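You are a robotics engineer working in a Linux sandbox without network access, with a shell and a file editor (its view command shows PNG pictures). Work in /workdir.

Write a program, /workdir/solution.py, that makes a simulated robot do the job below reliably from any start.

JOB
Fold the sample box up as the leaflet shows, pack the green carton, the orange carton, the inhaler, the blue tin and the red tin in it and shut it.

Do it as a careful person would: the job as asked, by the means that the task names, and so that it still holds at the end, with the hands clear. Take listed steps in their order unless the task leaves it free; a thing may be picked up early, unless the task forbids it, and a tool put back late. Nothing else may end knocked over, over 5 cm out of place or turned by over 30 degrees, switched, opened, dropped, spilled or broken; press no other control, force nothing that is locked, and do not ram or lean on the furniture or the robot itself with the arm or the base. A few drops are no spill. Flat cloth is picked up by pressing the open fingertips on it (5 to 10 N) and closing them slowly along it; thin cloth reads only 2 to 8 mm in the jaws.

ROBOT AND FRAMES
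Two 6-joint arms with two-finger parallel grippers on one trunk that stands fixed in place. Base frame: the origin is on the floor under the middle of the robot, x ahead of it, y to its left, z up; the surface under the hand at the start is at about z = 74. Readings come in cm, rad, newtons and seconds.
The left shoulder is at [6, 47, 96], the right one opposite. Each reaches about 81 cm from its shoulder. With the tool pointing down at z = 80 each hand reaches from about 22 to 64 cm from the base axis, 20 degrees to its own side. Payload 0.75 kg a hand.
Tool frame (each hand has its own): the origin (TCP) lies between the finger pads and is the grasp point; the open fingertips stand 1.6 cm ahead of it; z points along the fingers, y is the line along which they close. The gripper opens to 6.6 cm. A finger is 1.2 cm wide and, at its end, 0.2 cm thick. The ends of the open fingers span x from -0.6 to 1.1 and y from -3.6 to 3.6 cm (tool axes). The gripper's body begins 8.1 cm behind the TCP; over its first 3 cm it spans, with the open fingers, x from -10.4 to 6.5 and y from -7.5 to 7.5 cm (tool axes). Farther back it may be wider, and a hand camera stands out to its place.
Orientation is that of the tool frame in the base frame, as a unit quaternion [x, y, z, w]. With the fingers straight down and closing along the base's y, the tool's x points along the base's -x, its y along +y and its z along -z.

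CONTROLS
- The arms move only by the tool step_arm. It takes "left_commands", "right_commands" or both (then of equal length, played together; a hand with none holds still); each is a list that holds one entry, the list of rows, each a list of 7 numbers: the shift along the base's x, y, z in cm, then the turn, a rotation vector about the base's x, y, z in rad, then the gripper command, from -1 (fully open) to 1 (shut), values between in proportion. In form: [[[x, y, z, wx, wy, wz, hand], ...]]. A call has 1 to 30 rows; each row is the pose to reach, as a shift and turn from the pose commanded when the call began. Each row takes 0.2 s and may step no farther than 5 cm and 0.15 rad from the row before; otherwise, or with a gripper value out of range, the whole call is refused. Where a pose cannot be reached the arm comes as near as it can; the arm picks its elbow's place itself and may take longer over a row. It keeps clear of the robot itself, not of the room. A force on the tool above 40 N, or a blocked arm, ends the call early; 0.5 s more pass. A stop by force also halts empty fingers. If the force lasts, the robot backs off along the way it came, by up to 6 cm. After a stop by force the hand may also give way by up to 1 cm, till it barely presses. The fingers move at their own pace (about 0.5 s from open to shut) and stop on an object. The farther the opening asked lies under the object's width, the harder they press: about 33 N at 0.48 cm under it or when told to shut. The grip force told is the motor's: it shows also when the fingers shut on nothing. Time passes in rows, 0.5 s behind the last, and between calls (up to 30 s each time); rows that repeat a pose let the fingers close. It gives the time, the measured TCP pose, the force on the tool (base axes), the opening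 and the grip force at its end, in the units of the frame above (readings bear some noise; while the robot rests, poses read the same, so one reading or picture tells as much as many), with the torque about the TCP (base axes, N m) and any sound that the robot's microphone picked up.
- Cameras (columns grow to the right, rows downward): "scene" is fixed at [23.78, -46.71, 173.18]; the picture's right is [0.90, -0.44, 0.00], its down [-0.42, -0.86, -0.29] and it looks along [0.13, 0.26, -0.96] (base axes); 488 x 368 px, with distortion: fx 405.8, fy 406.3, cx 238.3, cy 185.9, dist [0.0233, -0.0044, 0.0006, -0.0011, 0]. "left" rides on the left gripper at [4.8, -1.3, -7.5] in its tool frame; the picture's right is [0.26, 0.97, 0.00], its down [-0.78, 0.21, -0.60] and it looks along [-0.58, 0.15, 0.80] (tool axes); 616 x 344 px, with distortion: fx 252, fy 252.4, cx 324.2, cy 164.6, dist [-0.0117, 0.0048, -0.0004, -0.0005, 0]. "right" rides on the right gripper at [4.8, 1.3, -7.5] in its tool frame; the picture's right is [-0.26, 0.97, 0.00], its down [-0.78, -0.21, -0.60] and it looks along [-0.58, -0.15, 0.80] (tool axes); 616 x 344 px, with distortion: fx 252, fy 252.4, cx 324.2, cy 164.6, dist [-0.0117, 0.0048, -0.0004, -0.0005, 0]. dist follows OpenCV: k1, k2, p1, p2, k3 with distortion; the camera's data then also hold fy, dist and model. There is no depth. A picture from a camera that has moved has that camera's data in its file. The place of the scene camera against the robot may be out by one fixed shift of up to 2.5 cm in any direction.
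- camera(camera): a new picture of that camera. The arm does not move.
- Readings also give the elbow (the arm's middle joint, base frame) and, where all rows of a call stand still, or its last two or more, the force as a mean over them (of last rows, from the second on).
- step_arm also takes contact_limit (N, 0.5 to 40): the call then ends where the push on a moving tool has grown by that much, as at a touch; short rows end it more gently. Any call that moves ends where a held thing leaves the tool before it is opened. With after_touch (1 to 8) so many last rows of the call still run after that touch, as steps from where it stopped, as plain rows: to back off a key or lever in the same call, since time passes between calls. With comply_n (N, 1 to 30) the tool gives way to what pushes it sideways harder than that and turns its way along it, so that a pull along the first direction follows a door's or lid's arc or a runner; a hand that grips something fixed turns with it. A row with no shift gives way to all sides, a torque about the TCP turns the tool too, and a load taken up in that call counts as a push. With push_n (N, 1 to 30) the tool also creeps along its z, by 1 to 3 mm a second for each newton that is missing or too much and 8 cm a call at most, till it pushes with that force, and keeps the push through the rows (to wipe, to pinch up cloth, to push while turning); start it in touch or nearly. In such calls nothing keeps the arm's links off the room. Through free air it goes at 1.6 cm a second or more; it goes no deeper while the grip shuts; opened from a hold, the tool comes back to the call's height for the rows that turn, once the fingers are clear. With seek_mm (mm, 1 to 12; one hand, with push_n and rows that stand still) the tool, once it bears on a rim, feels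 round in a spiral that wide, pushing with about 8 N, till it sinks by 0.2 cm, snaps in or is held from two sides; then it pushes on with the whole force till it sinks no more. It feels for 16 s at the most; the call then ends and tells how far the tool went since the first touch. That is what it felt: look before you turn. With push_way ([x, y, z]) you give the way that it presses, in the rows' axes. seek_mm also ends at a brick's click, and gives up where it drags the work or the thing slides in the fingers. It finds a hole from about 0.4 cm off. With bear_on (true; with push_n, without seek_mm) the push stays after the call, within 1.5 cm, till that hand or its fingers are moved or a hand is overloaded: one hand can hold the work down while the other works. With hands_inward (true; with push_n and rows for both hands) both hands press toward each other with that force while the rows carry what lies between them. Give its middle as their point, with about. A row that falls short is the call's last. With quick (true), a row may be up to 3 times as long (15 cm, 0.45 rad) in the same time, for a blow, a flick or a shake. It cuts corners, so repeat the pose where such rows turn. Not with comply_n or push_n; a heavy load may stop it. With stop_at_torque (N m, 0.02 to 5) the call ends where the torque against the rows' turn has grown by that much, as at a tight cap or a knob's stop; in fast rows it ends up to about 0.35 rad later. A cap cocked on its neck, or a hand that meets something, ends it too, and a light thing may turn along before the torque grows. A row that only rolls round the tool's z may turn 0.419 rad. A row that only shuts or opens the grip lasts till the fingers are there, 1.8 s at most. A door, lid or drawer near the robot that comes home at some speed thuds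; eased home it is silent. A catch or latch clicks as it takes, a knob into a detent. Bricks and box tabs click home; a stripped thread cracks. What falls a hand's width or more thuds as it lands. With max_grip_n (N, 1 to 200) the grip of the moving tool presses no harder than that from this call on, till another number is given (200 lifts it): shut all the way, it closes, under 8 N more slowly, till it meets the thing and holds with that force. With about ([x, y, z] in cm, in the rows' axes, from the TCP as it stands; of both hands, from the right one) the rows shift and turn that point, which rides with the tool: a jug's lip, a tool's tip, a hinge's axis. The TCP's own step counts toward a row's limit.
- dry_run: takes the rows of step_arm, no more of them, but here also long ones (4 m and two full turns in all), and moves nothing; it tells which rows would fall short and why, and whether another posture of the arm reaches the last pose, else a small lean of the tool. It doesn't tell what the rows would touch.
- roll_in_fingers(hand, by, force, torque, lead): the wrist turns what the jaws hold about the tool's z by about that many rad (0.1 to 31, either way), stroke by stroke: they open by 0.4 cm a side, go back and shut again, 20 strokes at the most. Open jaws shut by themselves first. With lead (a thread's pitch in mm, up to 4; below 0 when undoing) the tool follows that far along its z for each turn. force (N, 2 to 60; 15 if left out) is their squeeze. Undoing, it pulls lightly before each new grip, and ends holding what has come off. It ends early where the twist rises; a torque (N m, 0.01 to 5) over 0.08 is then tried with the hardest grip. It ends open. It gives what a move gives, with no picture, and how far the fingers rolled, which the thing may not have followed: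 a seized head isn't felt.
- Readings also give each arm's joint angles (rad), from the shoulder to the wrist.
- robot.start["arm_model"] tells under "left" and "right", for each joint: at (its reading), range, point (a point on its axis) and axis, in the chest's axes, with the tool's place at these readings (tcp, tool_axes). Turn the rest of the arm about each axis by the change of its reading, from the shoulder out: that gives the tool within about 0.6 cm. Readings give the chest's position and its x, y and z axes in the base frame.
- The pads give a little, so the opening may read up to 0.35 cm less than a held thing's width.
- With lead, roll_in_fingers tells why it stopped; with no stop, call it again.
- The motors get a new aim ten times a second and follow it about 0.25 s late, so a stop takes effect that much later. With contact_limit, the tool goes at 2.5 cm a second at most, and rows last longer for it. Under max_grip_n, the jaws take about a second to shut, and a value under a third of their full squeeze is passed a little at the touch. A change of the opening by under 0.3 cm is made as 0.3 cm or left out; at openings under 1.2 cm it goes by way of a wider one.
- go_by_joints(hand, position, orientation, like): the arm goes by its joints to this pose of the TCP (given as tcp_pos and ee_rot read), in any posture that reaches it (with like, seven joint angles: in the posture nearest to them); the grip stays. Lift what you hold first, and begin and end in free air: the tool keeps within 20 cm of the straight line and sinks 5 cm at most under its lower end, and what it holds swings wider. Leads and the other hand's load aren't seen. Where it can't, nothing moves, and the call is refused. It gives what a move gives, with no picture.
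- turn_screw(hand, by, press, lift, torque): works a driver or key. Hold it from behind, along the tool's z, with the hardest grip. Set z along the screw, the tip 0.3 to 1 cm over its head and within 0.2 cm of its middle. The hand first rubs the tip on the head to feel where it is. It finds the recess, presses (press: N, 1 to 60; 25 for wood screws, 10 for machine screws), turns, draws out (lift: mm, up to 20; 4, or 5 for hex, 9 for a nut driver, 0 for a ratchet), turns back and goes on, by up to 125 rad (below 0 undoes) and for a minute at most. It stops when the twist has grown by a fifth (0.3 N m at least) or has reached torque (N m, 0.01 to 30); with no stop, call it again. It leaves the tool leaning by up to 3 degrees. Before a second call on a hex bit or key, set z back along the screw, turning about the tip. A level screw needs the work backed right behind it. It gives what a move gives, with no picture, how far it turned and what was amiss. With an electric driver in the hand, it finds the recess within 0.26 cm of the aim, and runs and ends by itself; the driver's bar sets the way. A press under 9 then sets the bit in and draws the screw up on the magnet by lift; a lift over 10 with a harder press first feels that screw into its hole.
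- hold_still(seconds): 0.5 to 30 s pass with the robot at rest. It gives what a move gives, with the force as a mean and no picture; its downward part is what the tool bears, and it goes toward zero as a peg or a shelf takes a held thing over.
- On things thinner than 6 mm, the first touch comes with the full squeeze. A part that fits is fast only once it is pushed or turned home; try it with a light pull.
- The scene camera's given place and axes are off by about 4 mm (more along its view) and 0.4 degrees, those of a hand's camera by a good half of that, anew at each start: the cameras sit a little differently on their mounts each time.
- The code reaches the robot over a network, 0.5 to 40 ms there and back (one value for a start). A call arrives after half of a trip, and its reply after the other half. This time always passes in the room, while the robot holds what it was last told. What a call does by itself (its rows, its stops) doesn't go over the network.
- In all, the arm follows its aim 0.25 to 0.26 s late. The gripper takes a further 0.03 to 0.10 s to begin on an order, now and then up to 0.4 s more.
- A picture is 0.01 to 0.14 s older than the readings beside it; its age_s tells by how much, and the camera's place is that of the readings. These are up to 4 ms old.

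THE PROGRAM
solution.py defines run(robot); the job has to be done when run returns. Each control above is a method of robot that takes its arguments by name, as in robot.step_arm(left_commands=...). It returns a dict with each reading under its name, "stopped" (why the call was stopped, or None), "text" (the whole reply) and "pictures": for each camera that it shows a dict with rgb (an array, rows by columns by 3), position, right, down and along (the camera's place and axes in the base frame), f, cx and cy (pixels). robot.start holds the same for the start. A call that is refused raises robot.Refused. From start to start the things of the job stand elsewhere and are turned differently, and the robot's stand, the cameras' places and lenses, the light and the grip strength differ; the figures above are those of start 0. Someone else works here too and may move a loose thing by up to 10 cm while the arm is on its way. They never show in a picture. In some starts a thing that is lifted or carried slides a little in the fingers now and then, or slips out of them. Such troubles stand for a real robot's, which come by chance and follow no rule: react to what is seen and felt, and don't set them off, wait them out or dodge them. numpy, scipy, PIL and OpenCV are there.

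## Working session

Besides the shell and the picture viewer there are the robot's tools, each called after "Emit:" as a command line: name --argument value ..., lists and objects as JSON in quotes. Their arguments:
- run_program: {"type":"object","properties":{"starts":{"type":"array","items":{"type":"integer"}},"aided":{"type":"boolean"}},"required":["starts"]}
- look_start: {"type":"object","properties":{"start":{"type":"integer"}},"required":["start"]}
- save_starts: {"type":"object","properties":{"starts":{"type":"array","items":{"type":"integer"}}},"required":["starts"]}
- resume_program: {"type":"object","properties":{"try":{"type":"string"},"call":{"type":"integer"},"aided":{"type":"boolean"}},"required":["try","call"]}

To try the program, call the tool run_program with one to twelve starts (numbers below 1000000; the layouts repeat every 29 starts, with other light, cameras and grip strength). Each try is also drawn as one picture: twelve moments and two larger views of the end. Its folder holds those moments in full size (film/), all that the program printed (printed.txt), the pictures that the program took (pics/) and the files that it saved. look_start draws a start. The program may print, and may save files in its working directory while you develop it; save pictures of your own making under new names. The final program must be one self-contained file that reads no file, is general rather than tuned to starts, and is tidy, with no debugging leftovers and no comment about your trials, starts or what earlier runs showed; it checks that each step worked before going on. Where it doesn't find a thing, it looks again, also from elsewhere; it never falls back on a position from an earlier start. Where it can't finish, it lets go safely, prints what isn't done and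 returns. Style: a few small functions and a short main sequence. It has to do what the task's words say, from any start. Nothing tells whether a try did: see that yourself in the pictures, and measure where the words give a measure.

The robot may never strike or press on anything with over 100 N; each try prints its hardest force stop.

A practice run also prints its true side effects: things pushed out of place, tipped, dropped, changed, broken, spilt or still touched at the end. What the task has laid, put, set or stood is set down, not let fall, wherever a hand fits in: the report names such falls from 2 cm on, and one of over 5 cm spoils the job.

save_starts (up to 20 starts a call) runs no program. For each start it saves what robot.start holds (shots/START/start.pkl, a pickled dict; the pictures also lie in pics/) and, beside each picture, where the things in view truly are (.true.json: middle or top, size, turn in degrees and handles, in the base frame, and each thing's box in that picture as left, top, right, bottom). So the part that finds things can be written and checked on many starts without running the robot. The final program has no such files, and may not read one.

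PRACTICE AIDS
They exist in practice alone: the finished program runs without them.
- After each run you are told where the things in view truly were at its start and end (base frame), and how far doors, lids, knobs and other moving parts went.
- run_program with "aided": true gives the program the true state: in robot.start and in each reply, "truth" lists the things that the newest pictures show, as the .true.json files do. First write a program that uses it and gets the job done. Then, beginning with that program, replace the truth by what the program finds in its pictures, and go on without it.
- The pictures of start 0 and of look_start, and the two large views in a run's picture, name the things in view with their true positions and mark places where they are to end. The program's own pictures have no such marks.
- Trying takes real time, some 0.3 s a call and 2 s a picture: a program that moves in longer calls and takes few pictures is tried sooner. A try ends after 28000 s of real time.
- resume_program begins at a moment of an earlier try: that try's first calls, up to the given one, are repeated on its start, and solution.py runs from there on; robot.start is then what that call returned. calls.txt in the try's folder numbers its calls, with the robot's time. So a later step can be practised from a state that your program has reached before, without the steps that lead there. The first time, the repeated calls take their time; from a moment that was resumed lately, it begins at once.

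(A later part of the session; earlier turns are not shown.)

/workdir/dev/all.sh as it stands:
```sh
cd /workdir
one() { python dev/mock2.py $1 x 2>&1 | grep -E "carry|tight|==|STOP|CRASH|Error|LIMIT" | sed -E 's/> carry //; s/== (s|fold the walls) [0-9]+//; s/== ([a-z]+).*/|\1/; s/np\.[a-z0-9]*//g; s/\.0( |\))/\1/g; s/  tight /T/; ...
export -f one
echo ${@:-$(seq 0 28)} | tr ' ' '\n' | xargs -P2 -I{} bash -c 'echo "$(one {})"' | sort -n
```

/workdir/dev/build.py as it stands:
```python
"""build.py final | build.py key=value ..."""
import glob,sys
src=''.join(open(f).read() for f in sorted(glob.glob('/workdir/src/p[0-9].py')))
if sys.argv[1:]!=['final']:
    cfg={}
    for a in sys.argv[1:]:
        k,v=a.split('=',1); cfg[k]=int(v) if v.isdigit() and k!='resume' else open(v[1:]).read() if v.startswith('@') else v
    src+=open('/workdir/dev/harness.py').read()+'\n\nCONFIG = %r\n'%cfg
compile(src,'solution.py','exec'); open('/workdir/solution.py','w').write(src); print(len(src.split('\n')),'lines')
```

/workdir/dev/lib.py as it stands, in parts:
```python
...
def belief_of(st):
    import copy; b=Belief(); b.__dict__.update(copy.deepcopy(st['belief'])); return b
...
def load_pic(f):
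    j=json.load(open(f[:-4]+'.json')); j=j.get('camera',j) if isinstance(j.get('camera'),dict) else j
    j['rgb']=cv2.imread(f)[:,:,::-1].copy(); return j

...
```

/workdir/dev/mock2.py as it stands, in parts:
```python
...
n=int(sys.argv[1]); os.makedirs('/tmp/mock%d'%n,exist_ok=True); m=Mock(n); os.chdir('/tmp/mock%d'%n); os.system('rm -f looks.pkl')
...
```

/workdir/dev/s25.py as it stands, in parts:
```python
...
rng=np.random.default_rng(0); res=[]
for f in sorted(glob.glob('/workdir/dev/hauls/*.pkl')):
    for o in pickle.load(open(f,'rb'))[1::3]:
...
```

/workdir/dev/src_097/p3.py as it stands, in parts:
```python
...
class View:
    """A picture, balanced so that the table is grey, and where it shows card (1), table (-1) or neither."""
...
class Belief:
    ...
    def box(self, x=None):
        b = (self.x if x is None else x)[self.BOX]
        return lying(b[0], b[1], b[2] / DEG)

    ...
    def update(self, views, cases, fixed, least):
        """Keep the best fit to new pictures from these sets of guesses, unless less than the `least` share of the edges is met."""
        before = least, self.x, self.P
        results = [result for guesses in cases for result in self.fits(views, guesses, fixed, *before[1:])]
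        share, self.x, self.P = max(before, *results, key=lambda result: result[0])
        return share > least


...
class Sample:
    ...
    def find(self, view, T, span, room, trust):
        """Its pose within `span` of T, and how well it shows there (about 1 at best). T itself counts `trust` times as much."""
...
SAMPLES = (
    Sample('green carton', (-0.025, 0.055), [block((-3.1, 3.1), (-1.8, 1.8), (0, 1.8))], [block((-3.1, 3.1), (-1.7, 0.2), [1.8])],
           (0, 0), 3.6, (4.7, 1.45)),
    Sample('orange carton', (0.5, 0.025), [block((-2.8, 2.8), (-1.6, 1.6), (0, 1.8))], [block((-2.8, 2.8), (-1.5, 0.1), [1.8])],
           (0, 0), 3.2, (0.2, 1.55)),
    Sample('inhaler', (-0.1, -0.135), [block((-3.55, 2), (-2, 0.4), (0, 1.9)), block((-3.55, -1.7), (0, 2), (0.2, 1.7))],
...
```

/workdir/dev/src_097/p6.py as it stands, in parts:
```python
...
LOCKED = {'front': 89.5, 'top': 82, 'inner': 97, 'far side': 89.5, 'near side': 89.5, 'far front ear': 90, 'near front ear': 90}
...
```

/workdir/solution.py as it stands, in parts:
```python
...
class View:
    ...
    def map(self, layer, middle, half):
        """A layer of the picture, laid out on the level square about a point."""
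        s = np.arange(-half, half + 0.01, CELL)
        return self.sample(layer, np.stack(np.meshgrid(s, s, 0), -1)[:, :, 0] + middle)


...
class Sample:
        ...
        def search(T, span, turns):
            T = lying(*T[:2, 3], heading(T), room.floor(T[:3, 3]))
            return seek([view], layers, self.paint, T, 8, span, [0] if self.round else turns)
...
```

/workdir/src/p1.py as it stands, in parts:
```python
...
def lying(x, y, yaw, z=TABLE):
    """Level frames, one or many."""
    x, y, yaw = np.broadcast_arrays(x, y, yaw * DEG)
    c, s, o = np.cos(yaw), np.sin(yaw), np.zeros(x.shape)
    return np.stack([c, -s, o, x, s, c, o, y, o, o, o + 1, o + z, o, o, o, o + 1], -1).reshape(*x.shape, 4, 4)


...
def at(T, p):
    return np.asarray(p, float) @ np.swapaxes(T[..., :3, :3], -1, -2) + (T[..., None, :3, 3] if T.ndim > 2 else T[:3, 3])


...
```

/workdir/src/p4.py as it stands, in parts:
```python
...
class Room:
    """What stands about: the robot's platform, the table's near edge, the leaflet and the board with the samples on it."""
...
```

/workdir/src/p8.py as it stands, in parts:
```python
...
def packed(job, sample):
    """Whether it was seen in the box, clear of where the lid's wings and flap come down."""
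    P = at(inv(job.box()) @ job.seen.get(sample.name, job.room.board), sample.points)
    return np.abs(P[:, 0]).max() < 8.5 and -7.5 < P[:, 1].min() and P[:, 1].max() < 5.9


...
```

View /tmp/v.png

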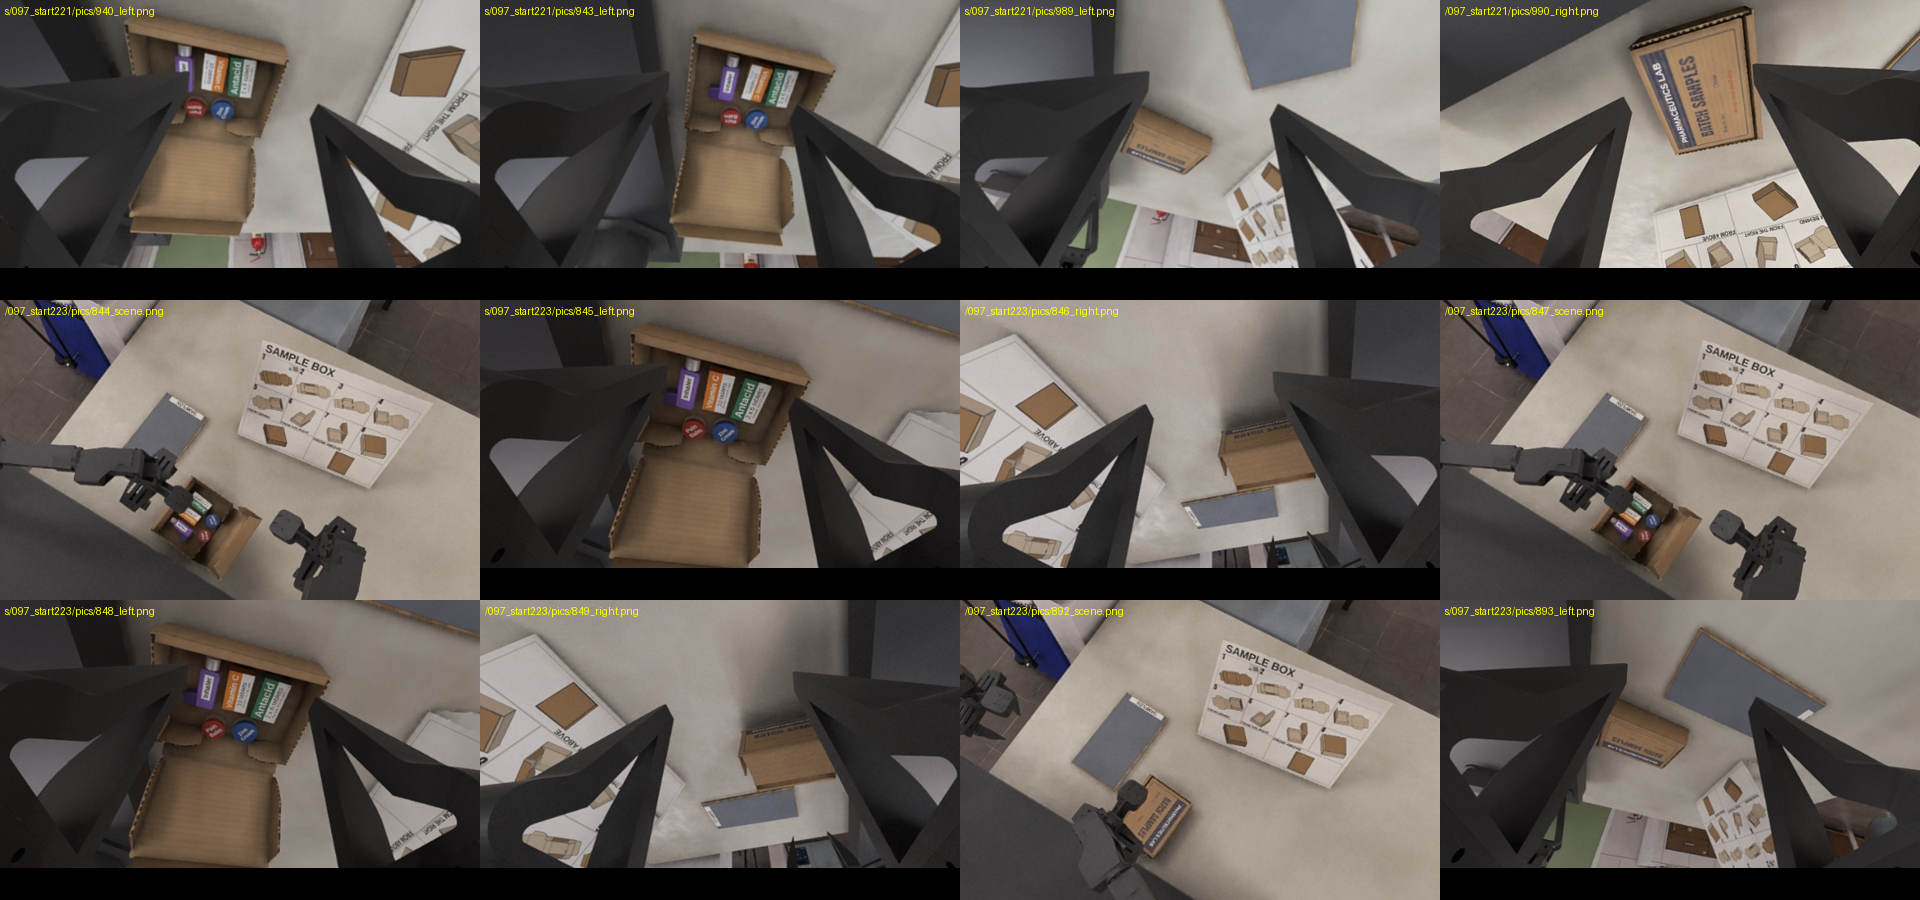

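```bash
cd /workdir && sed -n 296,341p src/p3.py; cat > dev/s26.py <<'E'
from lib import *
for f in sorted(glob.glob('/workdir/dev/hauls/*.pkl')):
    o=pickle.load(open(f,'rb'))[-1]
    b=belief_of(o); vs=[View(e[1],load_pic(e[2]),b) for e in o['after']]; b.update(vs,[{}],LOCKED,0.4); B=b.box()
    room=Room(); s=''
    for sm in SAMPLES:
        T,q=sm.find(vs[1],B@lying(*sm.slot,90,0.3),15,room,1)
        P=at(inv(B)@T,sm.points)
        s+=' | %s q%.2f x%.1f b%.1f f%.1f'%(sm.name[:3],q,8.5-np.abs(P[:,0]).max(),P[:,1].min()+7.5,5.9-P[:,1].max())
    print(f[-16:-4],s)
E
python dev/s26.py
```

```text
        return 2 * draw(BOARD) - grown(draw(BOARD), 13)
    layers = [np.clip(-v.brown / 0.05 - 2.4, -0.1, 1) * np.clip(v.light / 0.1 - 3, 0, 1) * (v.brown < 0.45) * (v.green > -0.08)
              * ((v.light < 0.8) | (v.brown > -0.06)) for v in views]
    return seek(views, layers, paint, seek(views, layers, paint, T, 19, span, turns)[0], 19, 2, range(-5, 6))


def find_edge(views):
    """How far ahead the table begins."""
    light = np.max([view.map(view.light, (30, -15, TABLE), 20) for view in views if view.name == 'scene'], 0)
    return 10 + CELL * np.argmax(np.percentile(light, 60, axis=0) > 0.6)


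class Sample:
    """A thing to pack: the palest shade of its hue, its parts and white label, where and how wide it is gripped, and its place."""

    def __init__(self, name, hue, parts, label, grip, width, slot):
        self.name, self.hue, self.parts, self.label = name, np.array(hue), parts, label
        self.grip, self.width, self.slot, self.round = grip, width, slot, not label
        self.points = np.vstack(parts + label)

    def layers(self, view, T):
        """Where a picture shows this thing's colour (lettering filled in) or another, where white, and its colour alone."""
        along, across = np.tensordot([self.hue, self.hue[::-1] * (-1, 1)], [view.brown + 0.1, view.green], 1) / norm(self.hue)
        colour = np.minimum(along * np.sqrt(view.light) - norm(self.hue), np.minimum(0.06 + 0.2 * along, 0.2) - np.abs(across))
        colour = np.clip(colour / 0.06, 0, 1) * (view.light > 0.2)
        letter = 2 * int(0.5 * view.pic['f'] / norm(view.given[:3, 3] - T[:3, 3]) + 0.5) + 1
        colour = cv2.morphologyEx(colour, cv2.MORPH_CLOSE, cv2.getStructuringElement(cv2.MORPH_ELLIPSE, (letter, letter)))
        white = np.clip(view.light / 0.1 - 8, -1, 1) * (np.hypot(view.brown + 0.12, view.green) < 0.25)
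        return np.dstack([colour - 0.3 * (1 - colour), white - colour, colour])

    def paint(self, draw):
        body, label = draw(*self.parts), draw(*self.label)
        return np.dstack([np.maximum(body - label, 0), 0.3 * label, body - grown(body, 9)])

    def find(self, view, T, span, room, trust):
        """Its pose within `span` of T, and how well it shows there (about 1 at best). T itself counts `trust` times as much."""
        def search(T, span, turns):
            T = lying(*T[:2, 3], heading(T), room.floor(T[:3, 3]))
            return seek([view], layers, self.paint, T, 8, span, [0] if self.round else turns)
        layers, fine = [self.layers(view, T)], range(-12, 13, 2)
        stayed, moved = search(T, 1.5, fine), search(search(T, span, range(0, 360, 15))[0], 1.5, fine)
        T, area = stayed if trust * stayed[1] > moved[1] else moved
        whole = inside(view.pic, pixels(view.pic, at(inv(view.camera()) @ T, self.points)), -6).all()
        return T, area / np.prod(np.ptp(self.points, axis=0)[:2]) * (whole and room.before_leaflet(T[:3, 3]) > 0)


093_start200  | gre q0.52 x2.5 b5.5 f1.7 | ora q0.73 x6.4 b6.1 f1.4 | inh q0.39 x1.7 b4.6 f1.7 | blu q0.90 x4.0 b0.8 f8.8 | red q0.91 x4.7 b1.2 f8.8
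093_start201  | gre q0.67 x1.7 b5.6 f1.6 | ora q0.72 x6.7 b6.4 f1.3 | inh q0.39 x1.4 b4.6 f1.7 | blu q0.92 x3.8 b0.8 f8.8 | red q0.97 x4.8 b0.3 f9.7
093_start202  | gre q0.68 x1.4 b4.8 f2.2 | ora q0.74 x6.6 b6.4 f1.2 | inh q0.39 x1.4 b4.9 f1.4 | blu q0.91 x4.0 b0.3 f9.3 | red q0.90 x4.5 b0.2 f9.8
093_start203  | gre q0.64 x2.0 b5.4 f1.8 | ora q0.71 x6.6 b6.2 f1.5 | inh q0.38 x1.9 b5.4 f0.9 | blu q0.92 x3.7 b0.6 f9.0 | red q0.92 x4.8 b0.3 f9.7
093_start204  | gre q0.65 x1.5 b4.8 f2.3 | ora q0.74 x6.6 b5.9 f1.7 | inh q0.38 x1.9 b5.1 f1.2 | blu q0.88 x3.8 b1.1 f8.5 | red q0.93 x4.7 b1.0 f9.0
093_start205  | gre q0.68 x1.2 b4.9 f2.1 | ora q0.74 x6.4 b5.8 f1.8 | inh q0.32 x1.9 b4.9 f1.3 | blu q0.90 x4.4 b1.3 f8.3 | red q0.96 x4.4 b0.3 f9.7
093_start206  | gre q0.66 x1.2 b5.2 f1.9 | ora q0.73 x6.4 b6.2 f1.5 | inh q0.37 x1.5 b4.7 f1.4 | blu q0.88 x3.9 b0.9 f8.7 | red q0.97 x4.5 b1.0 f9.0
093_start207  | gre q0.52 x2.2 b6.4 f0.8 | ora q0.65 x6.5 b6.7 f1.0 | inh q0.40 x2.0 b4.2 f2.0 | blu q0.90 x3.7 b0.9 f8.7 | red q0.91 x4.9 b0.2 f9.8
093_start208  | gre q0.55 x2.4 b6.0 f1.1 | ora q0.74 x6.5 b6.3 f1.5 | inh q0.40 x1.9 b5.4 f0.9 | blu q0.92 x3.7 b0.5 f9.1 | red q0.88 x4.7 b0.8 f9.2
093_start209  | gre q0.54 x2.2 b5.9 f1.3 | ora q0.74 x6.7 b6.2 f1.4 | inh q0.39 x1.5 b4.7 f1.4 | blu q0.90 x4.0 b0.7 f8.9 | red q1.01 x4.7 b0.8 f9.2
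093_start210  | gre q0.54 x2.2 b6.3 f0.7 | ora q0.76 x6.9 b6.3 f1.5 | inh q0.37 x1.7 b5.2 f1.1 | blu q0.89 x3.9 b1.2 f8.4 | red q0.99 x4.8 b1.5 f8.5
093_start211  | gre q0.69 x2.0 b5.0 f2.0 | ora q0.76 x6.4 b5.9 f1.8 | inh q0.40 x1.5 b5.0 f1.2 | blu q0.90 x4.2 b0.5 f9.1 | red q0.98 x4.7 b0.8 f9.2
097_start212  | gre q0.70 x1.7 b5.6 f1.6 | ora q0.63 x4.1 b6.2 f1.5 | inh q0.34 x1.8 b5.3 f0.9 | blu q0.00 x-7.0 b-12.0 f21.6 | red q0.00 x-8.5 b-14.5 f24.5
097_start213  | gre q0.67 x1.5 b5.0 f2.0 | ora q0.84 x6.7 b6.4 f1.3 | inh q0.35 x1.4 b5.4 f0.9 | blu q0.00 x-0.7 b-11.8 f21.4 | red q0.00 x-10.2 b-3.2 f13.2
097_start214  | gre q0.68 x1.5 b5.6 f1.6 | ora q0.80 x6.5 b6.1 f1.4 | inh q0.38 x1.7 b5.1 f1.2 | blu q0.91 x4.0 b0.8 f8.8 | red q0.91 x4.8 b0.0 f10.0
097_start215  | gre q0.52 x2.5 b6.3 f0.9 | ora q0.75 x6.9 b6.2 f1.6 | inh q0.37 x1.6 b5.6 f0.7 | blu q0.91 x4.3 b1.0 f8.6 | red q0.93 x4.5 b0.7 f9.3
097_start216  | gre q0.66 x1.8 b5.8 f1.4 | ora q0.72 x6.6 b5.9 f1.7 | inh q0.31 x1.3 b5.2 f0.9 | blu q0.91 x3.7 b0.4 f9.2 | red q0.85 x4.7 b0.8 f9.2
097_start217  | gre q0.52 x2.1 b5.8 f1.2 | ora q0.74 x6.6 b6.4 f1.2 | inh q0.38 x1.9 b5.2 f1.1 | blu q0.91 x3.9 b0.9 f8.7 | red q0.98 x4.6 b0.5 f9.5
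097_start218  | gre q0.68 x1.6 b5.1 f2.0 | ora q0.76 x6.5 b6.1 f1.4 | inh q0.39 x1.8 b5.1 f1.2 | blu q0.90 x3.7 b0.5 f9.1 | red q0.99 x4.7 b0.8 f9.2
097_start219  | gre q0.53 x2.3 b5.2 f1.8 | ora q0.72 x6.7 b6.5 f1.3 | inh q0.35 x1.4 b4.9 f1.4 | blu q0.91 x4.0 b0.8 f8.8 | red q0.92 x4.8 b0.5 f9.5
097_start220  | gre q0.65 x1.6 b5.3 f1.8 | ora q0.73 x6.4 b6.1 f1.4 | inh q0.38 x1.6 b4.3 f1.9 | blu q0.91 x4.0 b1.0 f8.6 | red q0.87 x4.8 b0.8 f9.2
097_start221  | gre q0.64 x1.6 b5.2 f1.7 | ora q0.75 x6.4 b6.2 f1.5 | inh q0.40 x2.0 b4.8 f1.3 | blu q0.93 x3.7 b0.6 f9.0 | red q0.94 x4.8 b0.0 f10.0
097_start222  | gre q0.55 x2.4 b5.7 f1.3 | ora q0.73 x6.7 b5.9 f1.7 | inh q0.39 x1.9 b5.4 f0.9 | blu q0.91 x4.0 b1.0 f8.6 | red q0.94 x4.5 b0.5 f9.5
097_start223  | gre q0.69 x1.5 b5.3 f1.7 | ora q0.74 x6.5 b6.1 f1.4 | inh q0.41 x1.6 b5.3 f0.9 | blu q0.90 x4.0 b0.3 f9.3 | red q0.93 x4.8 b0.3 f9.7
```

```bash
cd /workdir && sed -i 's/and -7.5 < P\[:, 1\].min() and/and -8.1 < P[:, 1].min() and/' src/p8.py && grep -n "8.1 <" src/p8.py && cat src/p2.py && sed -n 112,230p src/p3.py && sed -n 281,297p src/p3.py
```

```text
113:    return np.abs(P[:, 0]).max() < 8.5 and -8.1 < P[:, 1].min() and P[:, 1].max() < 5.9
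# ---------------------------------------------------------------- the box: u across, v toward the front wall, z up

CARD = 0.3


def _panels():
    """name: (parent, point on the crease, crease axis, outline of the flat blank)"""
    def both(*pts):
        return list(pts) + [(-u, v) for u, v in pts[::-1]]
    P = {'base': (None, (0, 0), X, both((9.15, -7.16), (9.15, 7.16))),
         'front': ('base', (0, 7.16), X, both((9.3, 7.16), (9.3, 12.06))),
         'top': ('front', (0, 12.06), X, both((8.86, 12.06), (8.86, 12.74))),
         'inner': ('top', (0, 12.74), X, both((8.86, 12.74), (8.57, 17.43))),
         'back': ('base', (0, -7.16), -X, both((9.15, -12.04), (9.15, -7.16))),
         'lid': ('back', (0, -12.04), -X, both((8.68, -25.36), (8.68, -12.04))),
         'flap': ('lid', (0, -25.36), -X, both((7.0, -29.35), (8.17, -25.36)))}
    for s, n in ((1, 'far '), (-1, 'near ')):
        def one(*pts):
            return [(s * u, v) for u, v in pts][::s]
        P[n + 'side'] = ('base', (s * 9.15, 0), -s * Y, one((9.15, -6.83), (14.02, -6.83), (14.02, 6.83), (9.15, 6.83)))
        P[n + 'front ear'] = (n + 'side', (0, 6.83), X,
                              one((9.45, 6.83), (13.83, 6.83), (13.83, 10.8), (12.83, 12.79), (9.45, 12.79)))
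        P[n + 'back ear'] = (n + 'side', (0, -6.83), -X,
                             one((9.45, -12.49), (12.83, -12.49), (13.83, -10.5), (13.83, -6.83), (9.45, -6.83)))
        P[n + 'wing'] = ('lid', (s * 8.68, 0), -s * Y, one((8.68, -24.65), (12.74, -23.07), (12.74, -17.2), (11.69, -15.15),
                                                          (10.42, -13.51), (9.6, -13.0), (8.68, -12.75)))
        P[n + 'tab'] = ('inner', (0, 17.43), X, one((3.35, 17.41), (6.75, 17.41), (6.65, 17.73), (3.45, 17.73)))
    return P


PANELS = _panels()
NAMES = list(PANELS)
OUTLINE, STEP, LINE = range(3)


def panel_frames(angles):
    """For each panel, the motion from the flat blank (its mid-plane at z = 0) into the box frame."""
    F = []
    for (parent, point, axis, _), angle in zip(PANELS.values(), angles):
        F.append(F[NAMES.index(parent)] @ turn(axis, angle, (*point, 0)) if parent else shift(0, 0, CARD / 2))
    return np.array(F)


class Edges:
    """Points along the card's edges, creases and slots, and the faces that hide them."""

    def __init__(self):
        self.faces, self.slabs, rows = [], [], []
        self.moved_by = np.zeros((len(NAMES), len(NAMES)))
        for k, (name, (parent, point, axis, outline)) in enumerate(PANELS.items()):
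            if parent:
                self.moved_by[k] = self.moved_by[NAMES.index(parent)]
                self.moved_by[k, k] = 1
            A = np.c_[np.array(outline), np.zeros(len(outline))]
            D = np.roll(A, -1, 0) - A
            N = np.cross(D / norm(D, axis=1)[:, None], Z)
            self.faces.append((np.r_[N, [Z, -Z]], np.r_[(N * A).sum(1), CARD / 2, CARD / 2]))
            self.slabs.append(np.r_[A + Z * CARD / 2, A - Z * CARD / 2])
            for a, d, n in zip(A, D, N):
                crease = parent not in (None, 'front', 'top', 'inner') and abs(n @ axis) + abs((a - (*point, 0)) @ n) < 0.01
                count = max(1, int(norm(d) / 0.6))
                rows += [[k, *(a + d * (i + 0.5) / count + Z * up * CARD / 2), *unit(d), *n, up, crease and up > 0]
                         for i in range(count) for up in (1, -1)]
        rows += [[0, s * u, 6.45, 0.05, *X, *Y, 1, 2] for s in (1, -1) for u in np.linspace(3.8, 6.3, 5)]
        rows = np.array(rows)
        self.panel, self.point, self.along, self.out = rows[:, 0].astype(int), rows[:, 1:4], rows[:, 4:7], rows[:, 7:10]
        self.up, self.crease, self.slot = rows[:, 10], rows[:, 11] == 1, rows[:, 11] == 2

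    def cast(self, F, eye, rays):
        depth = np.full(len(rays), np.inf)
        for T, (N, offset) in zip(F, self.faces):
            N = N @ T[:3, :3].T
            slope = rays @ N.T + 1e-12
            t = (offset - N @ (eye - T[:3, 3])) / slope
            enter, leave = np.where(slope < 0, t, 0).max(1), np.where(slope > 0, t, np.inf).min(1)
            depth = np.where(enter < leave, np.minimum(depth, enter), depth)
        return depth

    def visible(self, pic, C, angles):
        """The edges that a camera at C (box frame) sees: pixels, normals, kinds, widths and Jacobians."""
        F = panel_frames(angles)
        R = F[self.panel, :3, :3]
        P, along, out = (np.einsum('nij,nj->ni', R, v) for v in (self.point, self.along, self.out))
        P += F[self.panel, :3, 3]
        eye, face = C[:3, 3], R[:, :, 2] * self.up[:, None]
        view = P - eye
        a, b, dist = (face * view).sum(1), (out * view).sum(1), norm(view, axis=1)
        line = (self.crease & (np.abs(angles[self.panel]) < 0.15) | self.slot) & (a < 0)
        q = view @ C[:3, :3]
        px = pixels(pic, q)
        i = np.flatnonzero((line | (a * b < 0) & ~self.slot) & (q[:, 2] > 2) & inside(pic, px, 4))
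        i = i[self.cast(F, eye, view[i] / dist[i, None]) > dist[i] - np.where(self.slot[i], 0.35, 0.05)]
        side = np.cross(along[i], view[i])
        slant = norm(side, axis=1)
        side *= (np.sign(((out + face)[i] * side).sum(1)) / slant)[:, None]
        tangent, across, outward = (pixels(pic, q[i] + 0.05 * v @ C[:3, :3]) - px[i] for v in (along[i], out[i], side))
        n = tangent[:, ::-1] * (-1, 1)
        n *= (np.sign((n * outward).sum(1)) / norm(n, axis=1))[:, None]
        behind = np.array([self.cast(F, eye, view[i] / dist[i, None] + side * off)
                           for off in (1 / pic['f'], 3 / pic['f'] + 0.4 / dist[i, None])])
        step = (behind > dist[i] + 0.8).all(0) & np.isfinite(behind[0])
        kind = np.select([line[i], np.isinf(behind).all(0), step], [LINE, OUTLINE, STEP], -1)
        width = np.where(kind == LINE, np.maximum(1, np.abs((across * n).sum(1)) * 2.9), 1)
        keep = (kind >= 0) & (slant > 0.25 * dist[i])
        i, n = i[keep], n[keep]
        g = pic['f'] / q[i, 2:] * np.c_[n, -(n * q[i, :2]).sum(1) / q[i, 2]]
        axes = np.array([T[:3, :3] @ p[2] for T, p in zip(F, PANELS.values())])
        points = np.array([at(T, (*p[1], 0)) for T, p in zip(F, PANELS.values())])
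        by_angle = np.einsum('nkj,nj->nk', np.cross(axes, P[i, None] - points), g @ C[:3, :3].T) * self.moved_by[self.panel[i]]
        return px[i], n, kind[keep], width[keep], np.c_[np.cross(g, q[i]), -g], by_angle, self.panel[i]


EDGES = Edges()


    score = peak * np.minimum(e, 3) * np.exp(-0.85 * (s / reach) ** 2)
    j, r = score[:, 1:-1].argmax(1) + 1, np.arange(len(px))
    a, b, c = e[r, j - 1], e[r, j], e[r, j + 1]
    seen = ~hidden[:, len(s) // 2]
    return (s[j] + 0.25 * np.clip((a - c) / np.minimum(a - 2 * b + c, -1e-6), -1, 1)) * width, (score[r, j] > 0) & seen, seen


# ---------------------------------------------------------------- what is known: calibration, box pose, crease angles

class Belief:
    """A Kalman filter over joint offsets, camera mounts, the box's pose and its crease angles."""
    JOINTS = {'right': slice(0, 6), 'left': slice(12, 18)}
    CAMERA = {'right': slice(6, 12), 'left': slice(18, 24), 'scene': slice(24, 30)}
    BOX, ANGLES = slice(30, 33), slice(33, 33 + len(NAMES))

    def __init__(self):
        self.forget()

    def forget(self):
        arm = np.r_[np.array([1, 0.6, 0.6, 2, 1.5, 2.5]) * DEG, [0.3 * DEG] * 3, [0.3] * 3]
        sd = np.r_[arm, arm, [0.5 * DEG] * 3, [1.5] * 3, np.full(3 + len(NAMES), 1e-4)]
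        self.x, self.P, self.tint = np.zeros(len(sd)), np.diag(sd ** 2), {}

    def reset(self, index, value, sd):
        self.P[index, :] = self.P[:, index] = 0
        self.x[index], self.P[index, index] = value, sd ** 2

    def place(self, B, sd):
        for k, (value, s) in enumerate(((B[0, 3], sd), (B[1, 3], sd), (heading(B) * DEG, sd / 20))):
            self.reset(self.BOX.start + k, value, s)

    def expect(self, name, degrees, sd):
        self.reset(self.ANGLES.start + NAMES.index(name), degrees * DEG, sd * DEG)

    def angle(self, name):
        return self.x[self.ANGLES][NAMES.index(name)] / DEG

    def box(self, x=None):
        b = (self.x if x is None else x)[self.BOX]
        return lying(b[0], b[1], b[2] / DEG)

    def frames(self, angles={}):
        return panel_frames([angles.get(name, self.angle(name)) * DEG for name in NAMES])

    def bodies(self, angles={}):
        return [at(T, slab) for T, slab in zip(self.frames(angles), EDGES.slabs)]

    def fit(self, views, reaches, start=None):
        """Fit the card's edges to pictures. Gives, for each edge point in view, its panel and whether it was met."""
        size = len(self.x)
        play = np.concatenate([np.repeat([0.08 * DEG, 0.04] if v.name in SIGN else [0.01 * DEG, 0.01], 3) for v in views])
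        W = np.diag(np.r_[np.zeros(size), play ** -2.])
        W[:size, :size] = inv(self.P)
        x0 = np.r_[self.x, 0 * play]
        x, A = x0.copy(), np.zeros((len(views), 6, len(x0)))
        if start is not None:
            x[self.BOX] = *start[:2, 3], heading(start) * DEG

        def eye(i, x):
            return inv(self.box(x)) @ views[i].camera(x) @ twist(x[size + 6 * i:][:6])
        for i, view in enumerate(views):
            back = inv(eye(i, x))
            for k in np.r_[self.JOINTS.get(view.name, []), self.CAMERA[view.name], self.BOX, size + 6 * i + np.arange(6)]:
                D = back @ eye(i, x + 1e-5 * (np.arange(len(x)) == k))
                A[i, :, int(k)] = np.array([D[2, 1], D[0, 2], D[1, 0], *D[:3, 3]]) / 1e-5
        for reach in reaches:
            rows = []
            for i, view in enumerate(views):
                px, n, kind, width, by_camera, by_angle, panel = EDGES.visible(view.pic, eye(i, x), x[self.ANGLES])
                J = by_camera @ A[i]
                J[:, self.ANGLES] = by_angle
                if len(px):
                    rows.append((J, kind, width, panel, *match(view.layers, px, n, kind, width, reach)))
            need(rows, 'the box is out of sight')
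            J, kind, width, panel, offset, found, seen = map(np.concatenate, zip(*rows))
            dx = np.zeros(len(x))
            for k in range(5):
                sd = max(0.7, reach / (2 + k)) * np.sqrt(width)
                w = (found & ((kind == OUTLINE) | (reach <= 10))) / (1 + ((offset - J @ dx) / sd) ** 2) ** 2 / (4 * sd ** 2)
                H = J.T @ (J * w[:, None]) + W
                dx = np.linalg.solve(H, J.T @ (w * offset) - W @ (x - x0))
            x += dx
        P = inv(H)[:size, :size]
        self.x, self.P = x[:size], (P + P.T) / 2
        return panel[seen], (found & (np.abs(offset - J @ dx) < 1.5 * np.sqrt(width)))[seen]

    def refit(self, views, guesses, fixed, turns):
        """Search for the box and for the guessed angles, then fit. Gives the share of the edges met and the panels missed."""
        for name in NAMES[1:]:
            if name in guesses or abs(self.angle(name)) > 1:
                self.expect(name, guesses.get(name, self.angle(name)), 0.5 if name in fixed else 3)
        for span, turns in ((12, turns), (1, range(-2, 3))):
            self.place(find_blank(views, self, self.box(), span, turns)[0], 0.4)
            for name, guess in guesses.items():
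                self.expect(name, find_angle(views, self, name, guess), 6)
        panel, met = self.fit(views, (7, 5, 4, 3, 3))
        seen, hit = (np.bincount(panel, w, len(NAMES)) for w in (None, met))
        return met.mean(), [name for name, n, k in zip(NAMES, seen, hit) if k < 0.35 * n - 2 and name not in ('base', *fixed)]

    def fits(self, views, guesses, fixed, x, P):
        """Fits from the state x, P on, searching anew for what is missed; each with its share of the edges met."""
        turns = range(-24, 25, 4)
        for k in range(1, 4):
            self.x, self.P = x.copy(), P.copy()
            share, missed = self.refit(views, guesses, fixed, turns)
            yield share - 0.01 * k, self.x, self.P
            if share < 0.5 and len(turns) < 20:
                turns = range(-90, 91, 4)
            elif set(missed) <= set(guesses):
                break
            guesses = {**{name: self.angle(name) for name in missed}, **guesses}

    def update(self, views, cases, fixed, least):
        """Keep the best fit to new pictures from these sets of guesses, unless less than the `least` share of the edges is met."""
        before = least, self.x, self.P
        results = [result for guesses in cases for result in self.fits(views, guesses, fixed, *before[1:])]
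        share, self.x, self.P = max(before, *results, key=lambda result: result[0])
        return share > least

    def best(frames, directions):
        ring = np.array([polar(a, r) for r in (0.6, 1.35) for a in directions])
        flat = (DRAWINGS[:, None, :2] + DRAWINGS[:, None, 2:] * ring).reshape(-1, 2)
        score = batched(lambda some: rate(some, flat), frames)
        return frames[score.argmax()], score.max()
    T, _ = best(lying(*lattice(np.arange(41, 72, 1.2), np.arange(-50, 5, 1.6), np.arange(-33, 34, 3))), (45, 135, 225, 315))
    for step in (0.4, 0.15):
        s = np.arange(-4, 5) * step
        T, score = best(T @ lying(*lattice(s, s, 2.5 * s), 0), range(0, 360, 30))
    return T, score


def find_board(views, T, span, turns):
    """The pose, near T, of the top of the blue-grey board that the samples lie on, and the area of it that is seen."""
    def paint(draw):
        return 2 * draw(BOARD) - grown(draw(BOARD), 13)
    layers = [np.clip(-v.brown / 0.05 - 2.4, -0.1, 1) * np.clip(v.light / 0.1 - 3, 0, 1) * (v.brown < 0.45) * (v.green > -0.08)
```

```bash
cd /workdir && python dev/build.py >/dev/null && timeout 400 bash dev/all.sh 0 3 9 10 | cut -c1-200; python dev/build.py final; python - <<'E'
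import ast,re,builtins
s=open('/workdir/solution.py').read(); t=ast.parse(s)
names=[n.name for n in ast.walk(t) if isinstance(n,(ast.FunctionDef,ast.ClassDef))]
print('unused',[n for n in set(names) if len(re.findall(r'\b'+n+r'\b',s))<2])
print('longest line',max(map(len,s.split('\n'))),'prints',s.count('print('),'open',len(re.findall(r'\bopen\(',s)),'truth','truth' in s)
print([l for l in s.split('\n') if re.search(r'#.*(start|trial|run\b|try\b|debug)',l)])
import importlib.util
spec=importlib.util.spec_from_file_location('sol','/workdir/solution.py'); m=importlib.util.module_from_spec(spec); spec.loader.exec_module(m); print(m.run)
E
```

```text
0:  |lock (31 -14 -10) |crease (46 -16 -10) |raise (30 -12 -5) |pack |shut 
3:  (41 -27 15) |lock (38 -8 15) |crease |raise (31 -11 10) |pack |shut Lr press stroke Lr press bend_over 
9:  (40 -24 0) |lock (32 -12 -5) |crease (38 -11 10) |raise (30 -12 -5) |pack |shut 
10:  (35 -11 15) (41 -21 -15) |lock (36 -11 -15) |crease (45 -11 -15) |raise (30 -12 -5) |pack |shut 
1752 lines
unused []
longest line 144 prints 1 open 0 truth False
['# ---------------------------------------------------------------- geometry', '# ---------------------------------------------------------------- the survey at the start']
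<function run at 0x7f7958ecf600>
```

```bash
cd /workdir && cp solution.py dev/final_098.py; rm -rf dev/src_098; cp -r src dev/src_098
```

```text
(no output)
```

Emit:
run_program --starts '[224,225,226,227,228,229,230,231,232,240,241,242]'

```text
start 224: the program ran to its end; ended at 1610 s after 1043 calls; force stops 6, the hardest at 47 N; side effects: none; picture: runs/098_start224/film.png
truly, at the start (base frame, cm): sample box middle [36.7, -21.5, 74.1], turned 178.0 degrees; green carton middle [64.5, 11.3, 75.8], turned -127.0 degrees; sample box inside top [36.7, -21.7, 74.3], turned 178.0 degrees; orange carton middle [59.2, 15.2, 75.8], turned -127.0 degrees; inhaler middle [53.5, 18.9, 75.8], turned -127.0 degrees; blue tin middle [50.5, 26.3, 75.8], turned -127.0 degrees; red tin middle [46.1, 20.4, 75.8], turned -127.0 degrees; sample box wall top middle [37.1, -9.1, 74.1], turned to -0.0 degrees (shut 90.0, open 0.0); sample box inner wall middle [37.2, -6.3, 74.1], turned to -0.0 degrees (shut 90.0, open 0.0); sample box front wall middle [37.0, -11.9, 74.1], turned to -0.0 degrees (shut 90.0, open 0.0); sample box right front ear middle [25.4, -11.4, 74.1], turned to -0.0 degrees (shut 90.0, open 0.0); sample box left front ear middle [48.6, -12.1, 74.1], turned to -0.0 degrees (shut 90.0, open 0.0); sample box right side middle [25.1, -21.1, 74.1], turned to -0.0 degrees (shut 90.0, open 0.0); sample box left side middle [48.4, -21.8, 74.1], turned to 0.0 degrees (shut 90.0, open 0.0); sample box back wall middle [36.5, -31.1, 74.1], turned to -0.0 degrees (shut 90.0, open 0.0); sample box right back ear middle [24.9, -30.7, 74.1], turned to 0.0 degrees (shut 90.0, open 0.0)
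truly, at the end (base frame, cm): sample box middle [28.8, -9.8, 74.1], turned 177.0 degrees; green carton middle [64.5, 11.3, 75.8], turned -127.0 degrees; sample box inside top [28.8, -10.0, 74.3], turned 177.0 degrees; orange carton middle [59.2, 15.2, 75.8], turned -127.0 degrees; inhaler middle [53.5, 18.9, 75.8], turned -127.0 degrees; blue tin middle [50.5, 26.3, 75.8], turned -127.0 degrees; red tin middle [46.1, 20.4, 75.8], turned -127.0 degrees; sample box lid flap middle [27.7, -30.4, 85.9], turned to 66.2 degrees (shut 90.0, open 0.0); sample box left lid wing middle [36.7, -25.9, 80.8], turned to 87.6 degrees (shut 90.0, open 0.0); sample box lid middle [27.9, -26.5, 79.3], turned to 41.3 degrees (shut 90.0, open 0.0); sample box right lid wing middle [19.5, -24.9, 80.8], turned to 96.7 degrees (shut 90.0, open 0.0); sample box left back ear middle [35.0, -18.0, 76.7], turned to 70.4 degrees (shut 90.0, open 0.0); sample box back wall middle [28.3, -19.4, 74.3], turned to 4.5 degrees (shut 90.0, open 0.0); sample box wall top middle [29.2, -3.0, 79.1], turned to 81.1 degrees (shut 90.0, open 0.0); sample box front wall middle [29.3, -2.7, 76.6], turned to 89.5 degrees (shut 90.0, open 0.0); sample box right back ear middle [22.0, -16.5, 76.7], turned to 85.8 degrees (shut 90.0, open 0.0)
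truly, parts that move: sample box wall top turns from 90 (shut) to 0 (open) degrees: -0 at the start, -0 to 142.7 on the way, 81.1 at the end; sample box inner wall turns from 90 (shut) to 0 (open) degrees: -0 at the start, -1.2 to 118.1 on the way, 97.9 at the end; sample box front wall turns from 90 (shut) to 0 (open) degrees: -0 at the start, -3.9 to 94.4 on the way, 89.5 at the end; sample box right front ear turns from 90 (shut) to 0 (open) degrees: -0 at the start, -11.3 to 123.4 on the way, 89.6 at the end; sample box left front ear turns from 90 (shut) to 0 (open) degrees: -0 at the start, -10.2 to 119.1 on the way, 89.9 at the end; sample box right side turns from 90 (shut) to 0 (open) degrees: -0 at the start, -0 to 140.7 on the way, 88.8 at the end; sample box left side turns from 90 (shut) to 0 (open) degrees: 0 at the start, 0 to 139.5 on the way, 88.7 at the end; sample box back wall turns from 90 (shut) to 0 (open) degrees: -0 at the start, -3.1 to 19.4 on the way, 4.5 at the end
Stopped, as the back wall does not stand. Not done: raise the lid, pack the samples, shut the lid

start 225: the program ran to its end; ended at 1273 s after 857 calls; force stops 1, the hardest at 51 N; side effects: none; picture: runs/098_start225/film.png
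truly, at the start (base frame, cm): sample box middle [43.7, -17.2, 74.1], turned 178.0 degrees; green carton middle [51.3, 31.1, 75.8], turned -46.0 degrees; sample box inside top [43.7, -17.4, 74.3], turned 178.0 degrees; orange carton middle [46.5, 26.6, 75.8], turned -46.0 degrees; inhaler middle [41.9, 21.5, 75.8], turned -46.0 degrees; blue tin middle [34.1, 19.8, 75.8], turned -46.0 degrees; red tin middle [39.3, 14.5, 75.8], turned -46.0 degrees; sample box right front ear middle [32.5, -7.0, 74.1], turned to -0.0 degrees (shut 90.0, open 0.0); sample box right side middle [32.1, -16.8, 74.1], turned to 0.0 degrees (shut 90.0, open 0.0); sample box front wall middle [44.0, -7.6, 74.1], turned to -0.0 degrees (shut 90.0, open 0.0); sample box wall top middle [44.2, -4.8, 74.1], turned to -0.0 degrees (shut 90.0, open 0.0); sample box inner wall middle [44.3, -2.1, 74.1], turned to 0.0 degrees (shut 90.0, open 0.0); sample box right back ear middle [31.7, -26.3, 74.1], turned to 0.0 degrees (shut 90.0, open 0.0); sample board middle [43.5, 23.7, 74.4], turned -46.0 degrees; sample box back wall middle [43.3, -26.8, 74.1], turned to -0.0 degrees (shut 90.0, open 0.0); sample box left front ear middle [55.6, -7.9, 74.1], turned to -0.0 degrees (shut 90.0, open 0.0)
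truly, at the end (base frame, cm): sample box middle [29.8, -10.6, 74.1], turned 174.0 degrees; sample box inside top [29.7, -10.8, 74.3], turned 174.0 degrees; sample box right lid wing middle [21.1, -10.2, 77.2], turned to 91.6 degrees (shut 90.0, open 0.0); sample box right side middle [20.6, -9.7, 76.6], turned to 89.2 degrees (shut 90.0, open 0.0); sample box lid middle [29.7, -11.4, 79.1], turned to 92.6 degrees (shut 90.0, open 0.0); sample box wall top middle [30.5, -3.8, 79.1], turned to 82.9 degrees (shut 90.0, open 0.0); sample box lid flap middle [30.4, -4.7, 77.0], turned to 87.1 degrees (shut 90.0, open 0.0); sample box inner wall middle [30.4, -4.2, 76.7], turned to 96.2 degrees (shut 90.0, open 0.0); sample box back wall middle [29.0, -17.9, 76.6], turned to 87.4 degrees (shut 90.0, open 0.0); sample box front wall middle [30.5, -3.5, 76.6], turned to 89.5 degrees (shut 90.0, open 0.0); sample box left lid wing middle [38.4, -12.0, 77.2], turned to 90.4 degrees (shut 90.0, open 0.0); sample box left side middle [38.9, -11.6, 76.6], turned to 89.2 degrees (shut 90.0, open 0.0); sample board middle [43.5, 23.7, 74.4], turned -46.0 degrees
truly, parts that move: sample box right front ear turns from 90 (shut) to 0 (open) degrees: -0 at the start, -5.6 to 132.1 on the way, 89.6 at the end; sample box right side turns from 90 (shut) to 0 (open) degrees: 0 at the start, 0 to 137.2 on the way, 89.2 at the end; sample box front wall turns from 90 (shut) to 0 (open) degrees: -0 at the start, -0.8 to 93.3 on the way, 89.5 at the end; sample box wall top turns from 90 (shut) to 0 (open) degrees: -0 at the start, -0 to 146.3 on the way, 82.9 at the end; sample box inner wall turns from 90 (shut) to 0 (open) degrees: 0 at the start, -1.3 to 109.1 on the way, 96.2 at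 the end; sample box right back ear turns from 90 (shut) to 0 (open) degrees: 0 at the start, -5.5 to 160.9 on the way, 89.4 at the end; sample box back wall turns from 90 (shut) to 0 (open) degrees: -0 at the start, -2.4 to 90.5 on the way, 87.4 at the end; sample box left front ear turns from 90 (shut) to 0 (open) degrees: -0 at the start, -19.2 to 118.6 on the way, 89.6 at the end

start 226: the program ran to its end; ended at 1295 s after 868 calls; force stops 2, the hardest at 40 N; side effects: none; picture: runs/098_start226/film.png
truly, at the start (base frame, cm): sample box middle [45.9, -25.8, 74.1], turned 169.0 degrees; green carton middle [55.4, 21.3, 75.8], turned -13.0 degrees; sample box inside top [45.9, -26.0, 74.3], turned 169.0 degrees; orange carton middle [53.9, 14.9, 75.8], turned -13.0 degrees; inhaler middle [52.8, 8.2, 75.8], turned -13.0 degrees; blue tin middle [47.3, 2.5, 75.8], turned -13.0 degrees; red tin middle [54.5, 0.8, 75.8], turned -13.0 degrees; sample box right side middle [34.5, -23.5, 74.1], turned to 0.0 degrees (shut 90.0, open 0.0); sample box back wall middle [44.0, -35.3, 74.1], turned to -0.0 degrees (shut 90.0, open 0.0); sample box front wall middle [47.8, -16.4, 74.1], turned to -0.0 degrees (shut 90.0, open 0.0); sample box right back ear middle [32.6, -32.9, 74.1], turned to 0.0 degrees (shut 90.0, open 0.0); sample box right front ear middle [36.5, -14.0, 74.1], turned to -0.0 degrees (shut 90.0, open 0.0); sample box wall top middle [48.4, -13.7, 74.1], turned to -0.0 degrees (shut 90.0, open 0.0); sample box left side middle [57.3, -28.1, 74.1], turned to 0.0 degrees (shut 90.0, open 0.0); sample box inner wall middle [48.9, -11.0, 74.1], turned to 0.0 degrees (shut 90.0, open 0.0); sample box left back ear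 middle [55.4, -37.5, 74.1], turned to 0.0 degrees (shut 90.0, open 0.0)
truly, at the end (base frame, cm): sample box middle [29.8, -10.8, 74.1], turned 174.0 degrees; sample box inside top [29.8, -11.0, 74.3], turned 174.0 degrees; sample box right lid wing middle [21.2, -10.4, 77.1], turned to 91.4 degrees (shut 90.0, open 0.0); sample box lid middle [29.7, -11.5, 78.9], turned to 93.4 degrees (shut 90.0, open 0.0); sample box right side middle [20.7, -9.9, 76.6], turned to 89.4 degrees (shut 90.0, open 0.0); sample box wall top middle [30.5, -4.0, 79.1], turned to 85.2 degrees (shut 90.0, open 0.0); sample box lid flap middle [30.4, -4.8, 76.8], turned to 86.2 degrees (shut 90.0, open 0.0); sample box inner wall middle [30.4, -4.3, 76.7], turned to 93.9 degrees (shut 90.0, open 0.0); sample box back wall middle [29.1, -18.0, 76.6], turned to 87.5 degrees (shut 90.0, open 0.0); sample box front wall middle [30.5, -3.6, 76.6], turned to 89.4 degrees (shut 90.0, open 0.0); sample box left side middle [38.9, -11.7, 76.6], turned to 89.4 degrees (shut 90.0, open 0.0); sample board middle [53.0, 10.8, 74.4], turned -13.0 degrees
truly, parts that move: sample box right side turns from 90 (shut) to 0 (open) degrees: 0 at the start, 0 to 139.3 on the way, 89.4 at the end; sample box back wall turns from 90 (shut) to 0 (open) degrees: -0 at the start, -3.6 to 90.5 on the way, 87.5 at the end; sample box front wall turns from 90 (shut) to 0 (open) degrees: -0 at the start, -0.8 to 94.4 on the way, 89.4 at the end; sample box right back ear turns from 90 (shut) to 0 (open) degrees: 0 at the start, -6.7 to 159.8 on the way, 89.4 at the end; sample box right front ear turns from 90 (shut) to 0 (open) degrees: -0 at the start, -6.6 to 127 on the way, 89.6 at the end; sample box wall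 top turns from 90 (shut) to 0 (open) degrees: -0 at the start, -0 to 140.8 on the way, 85.2 at the end; sample box left side turns from 90 (shut) to 0 (open) degrees: 0 at the start, 0 to 141.8 on the way, 89.4 at the end; sample box inner wall turns from 90 (shut) to 0 (open) degrees: 0 at the start, -1 to 109.5 on the way, 93.9 at the end

start 227: the program ran to its end; ended at 1335 s after 901 calls; force stops 0; side effects: none; picture: runs/098_start227/film.png
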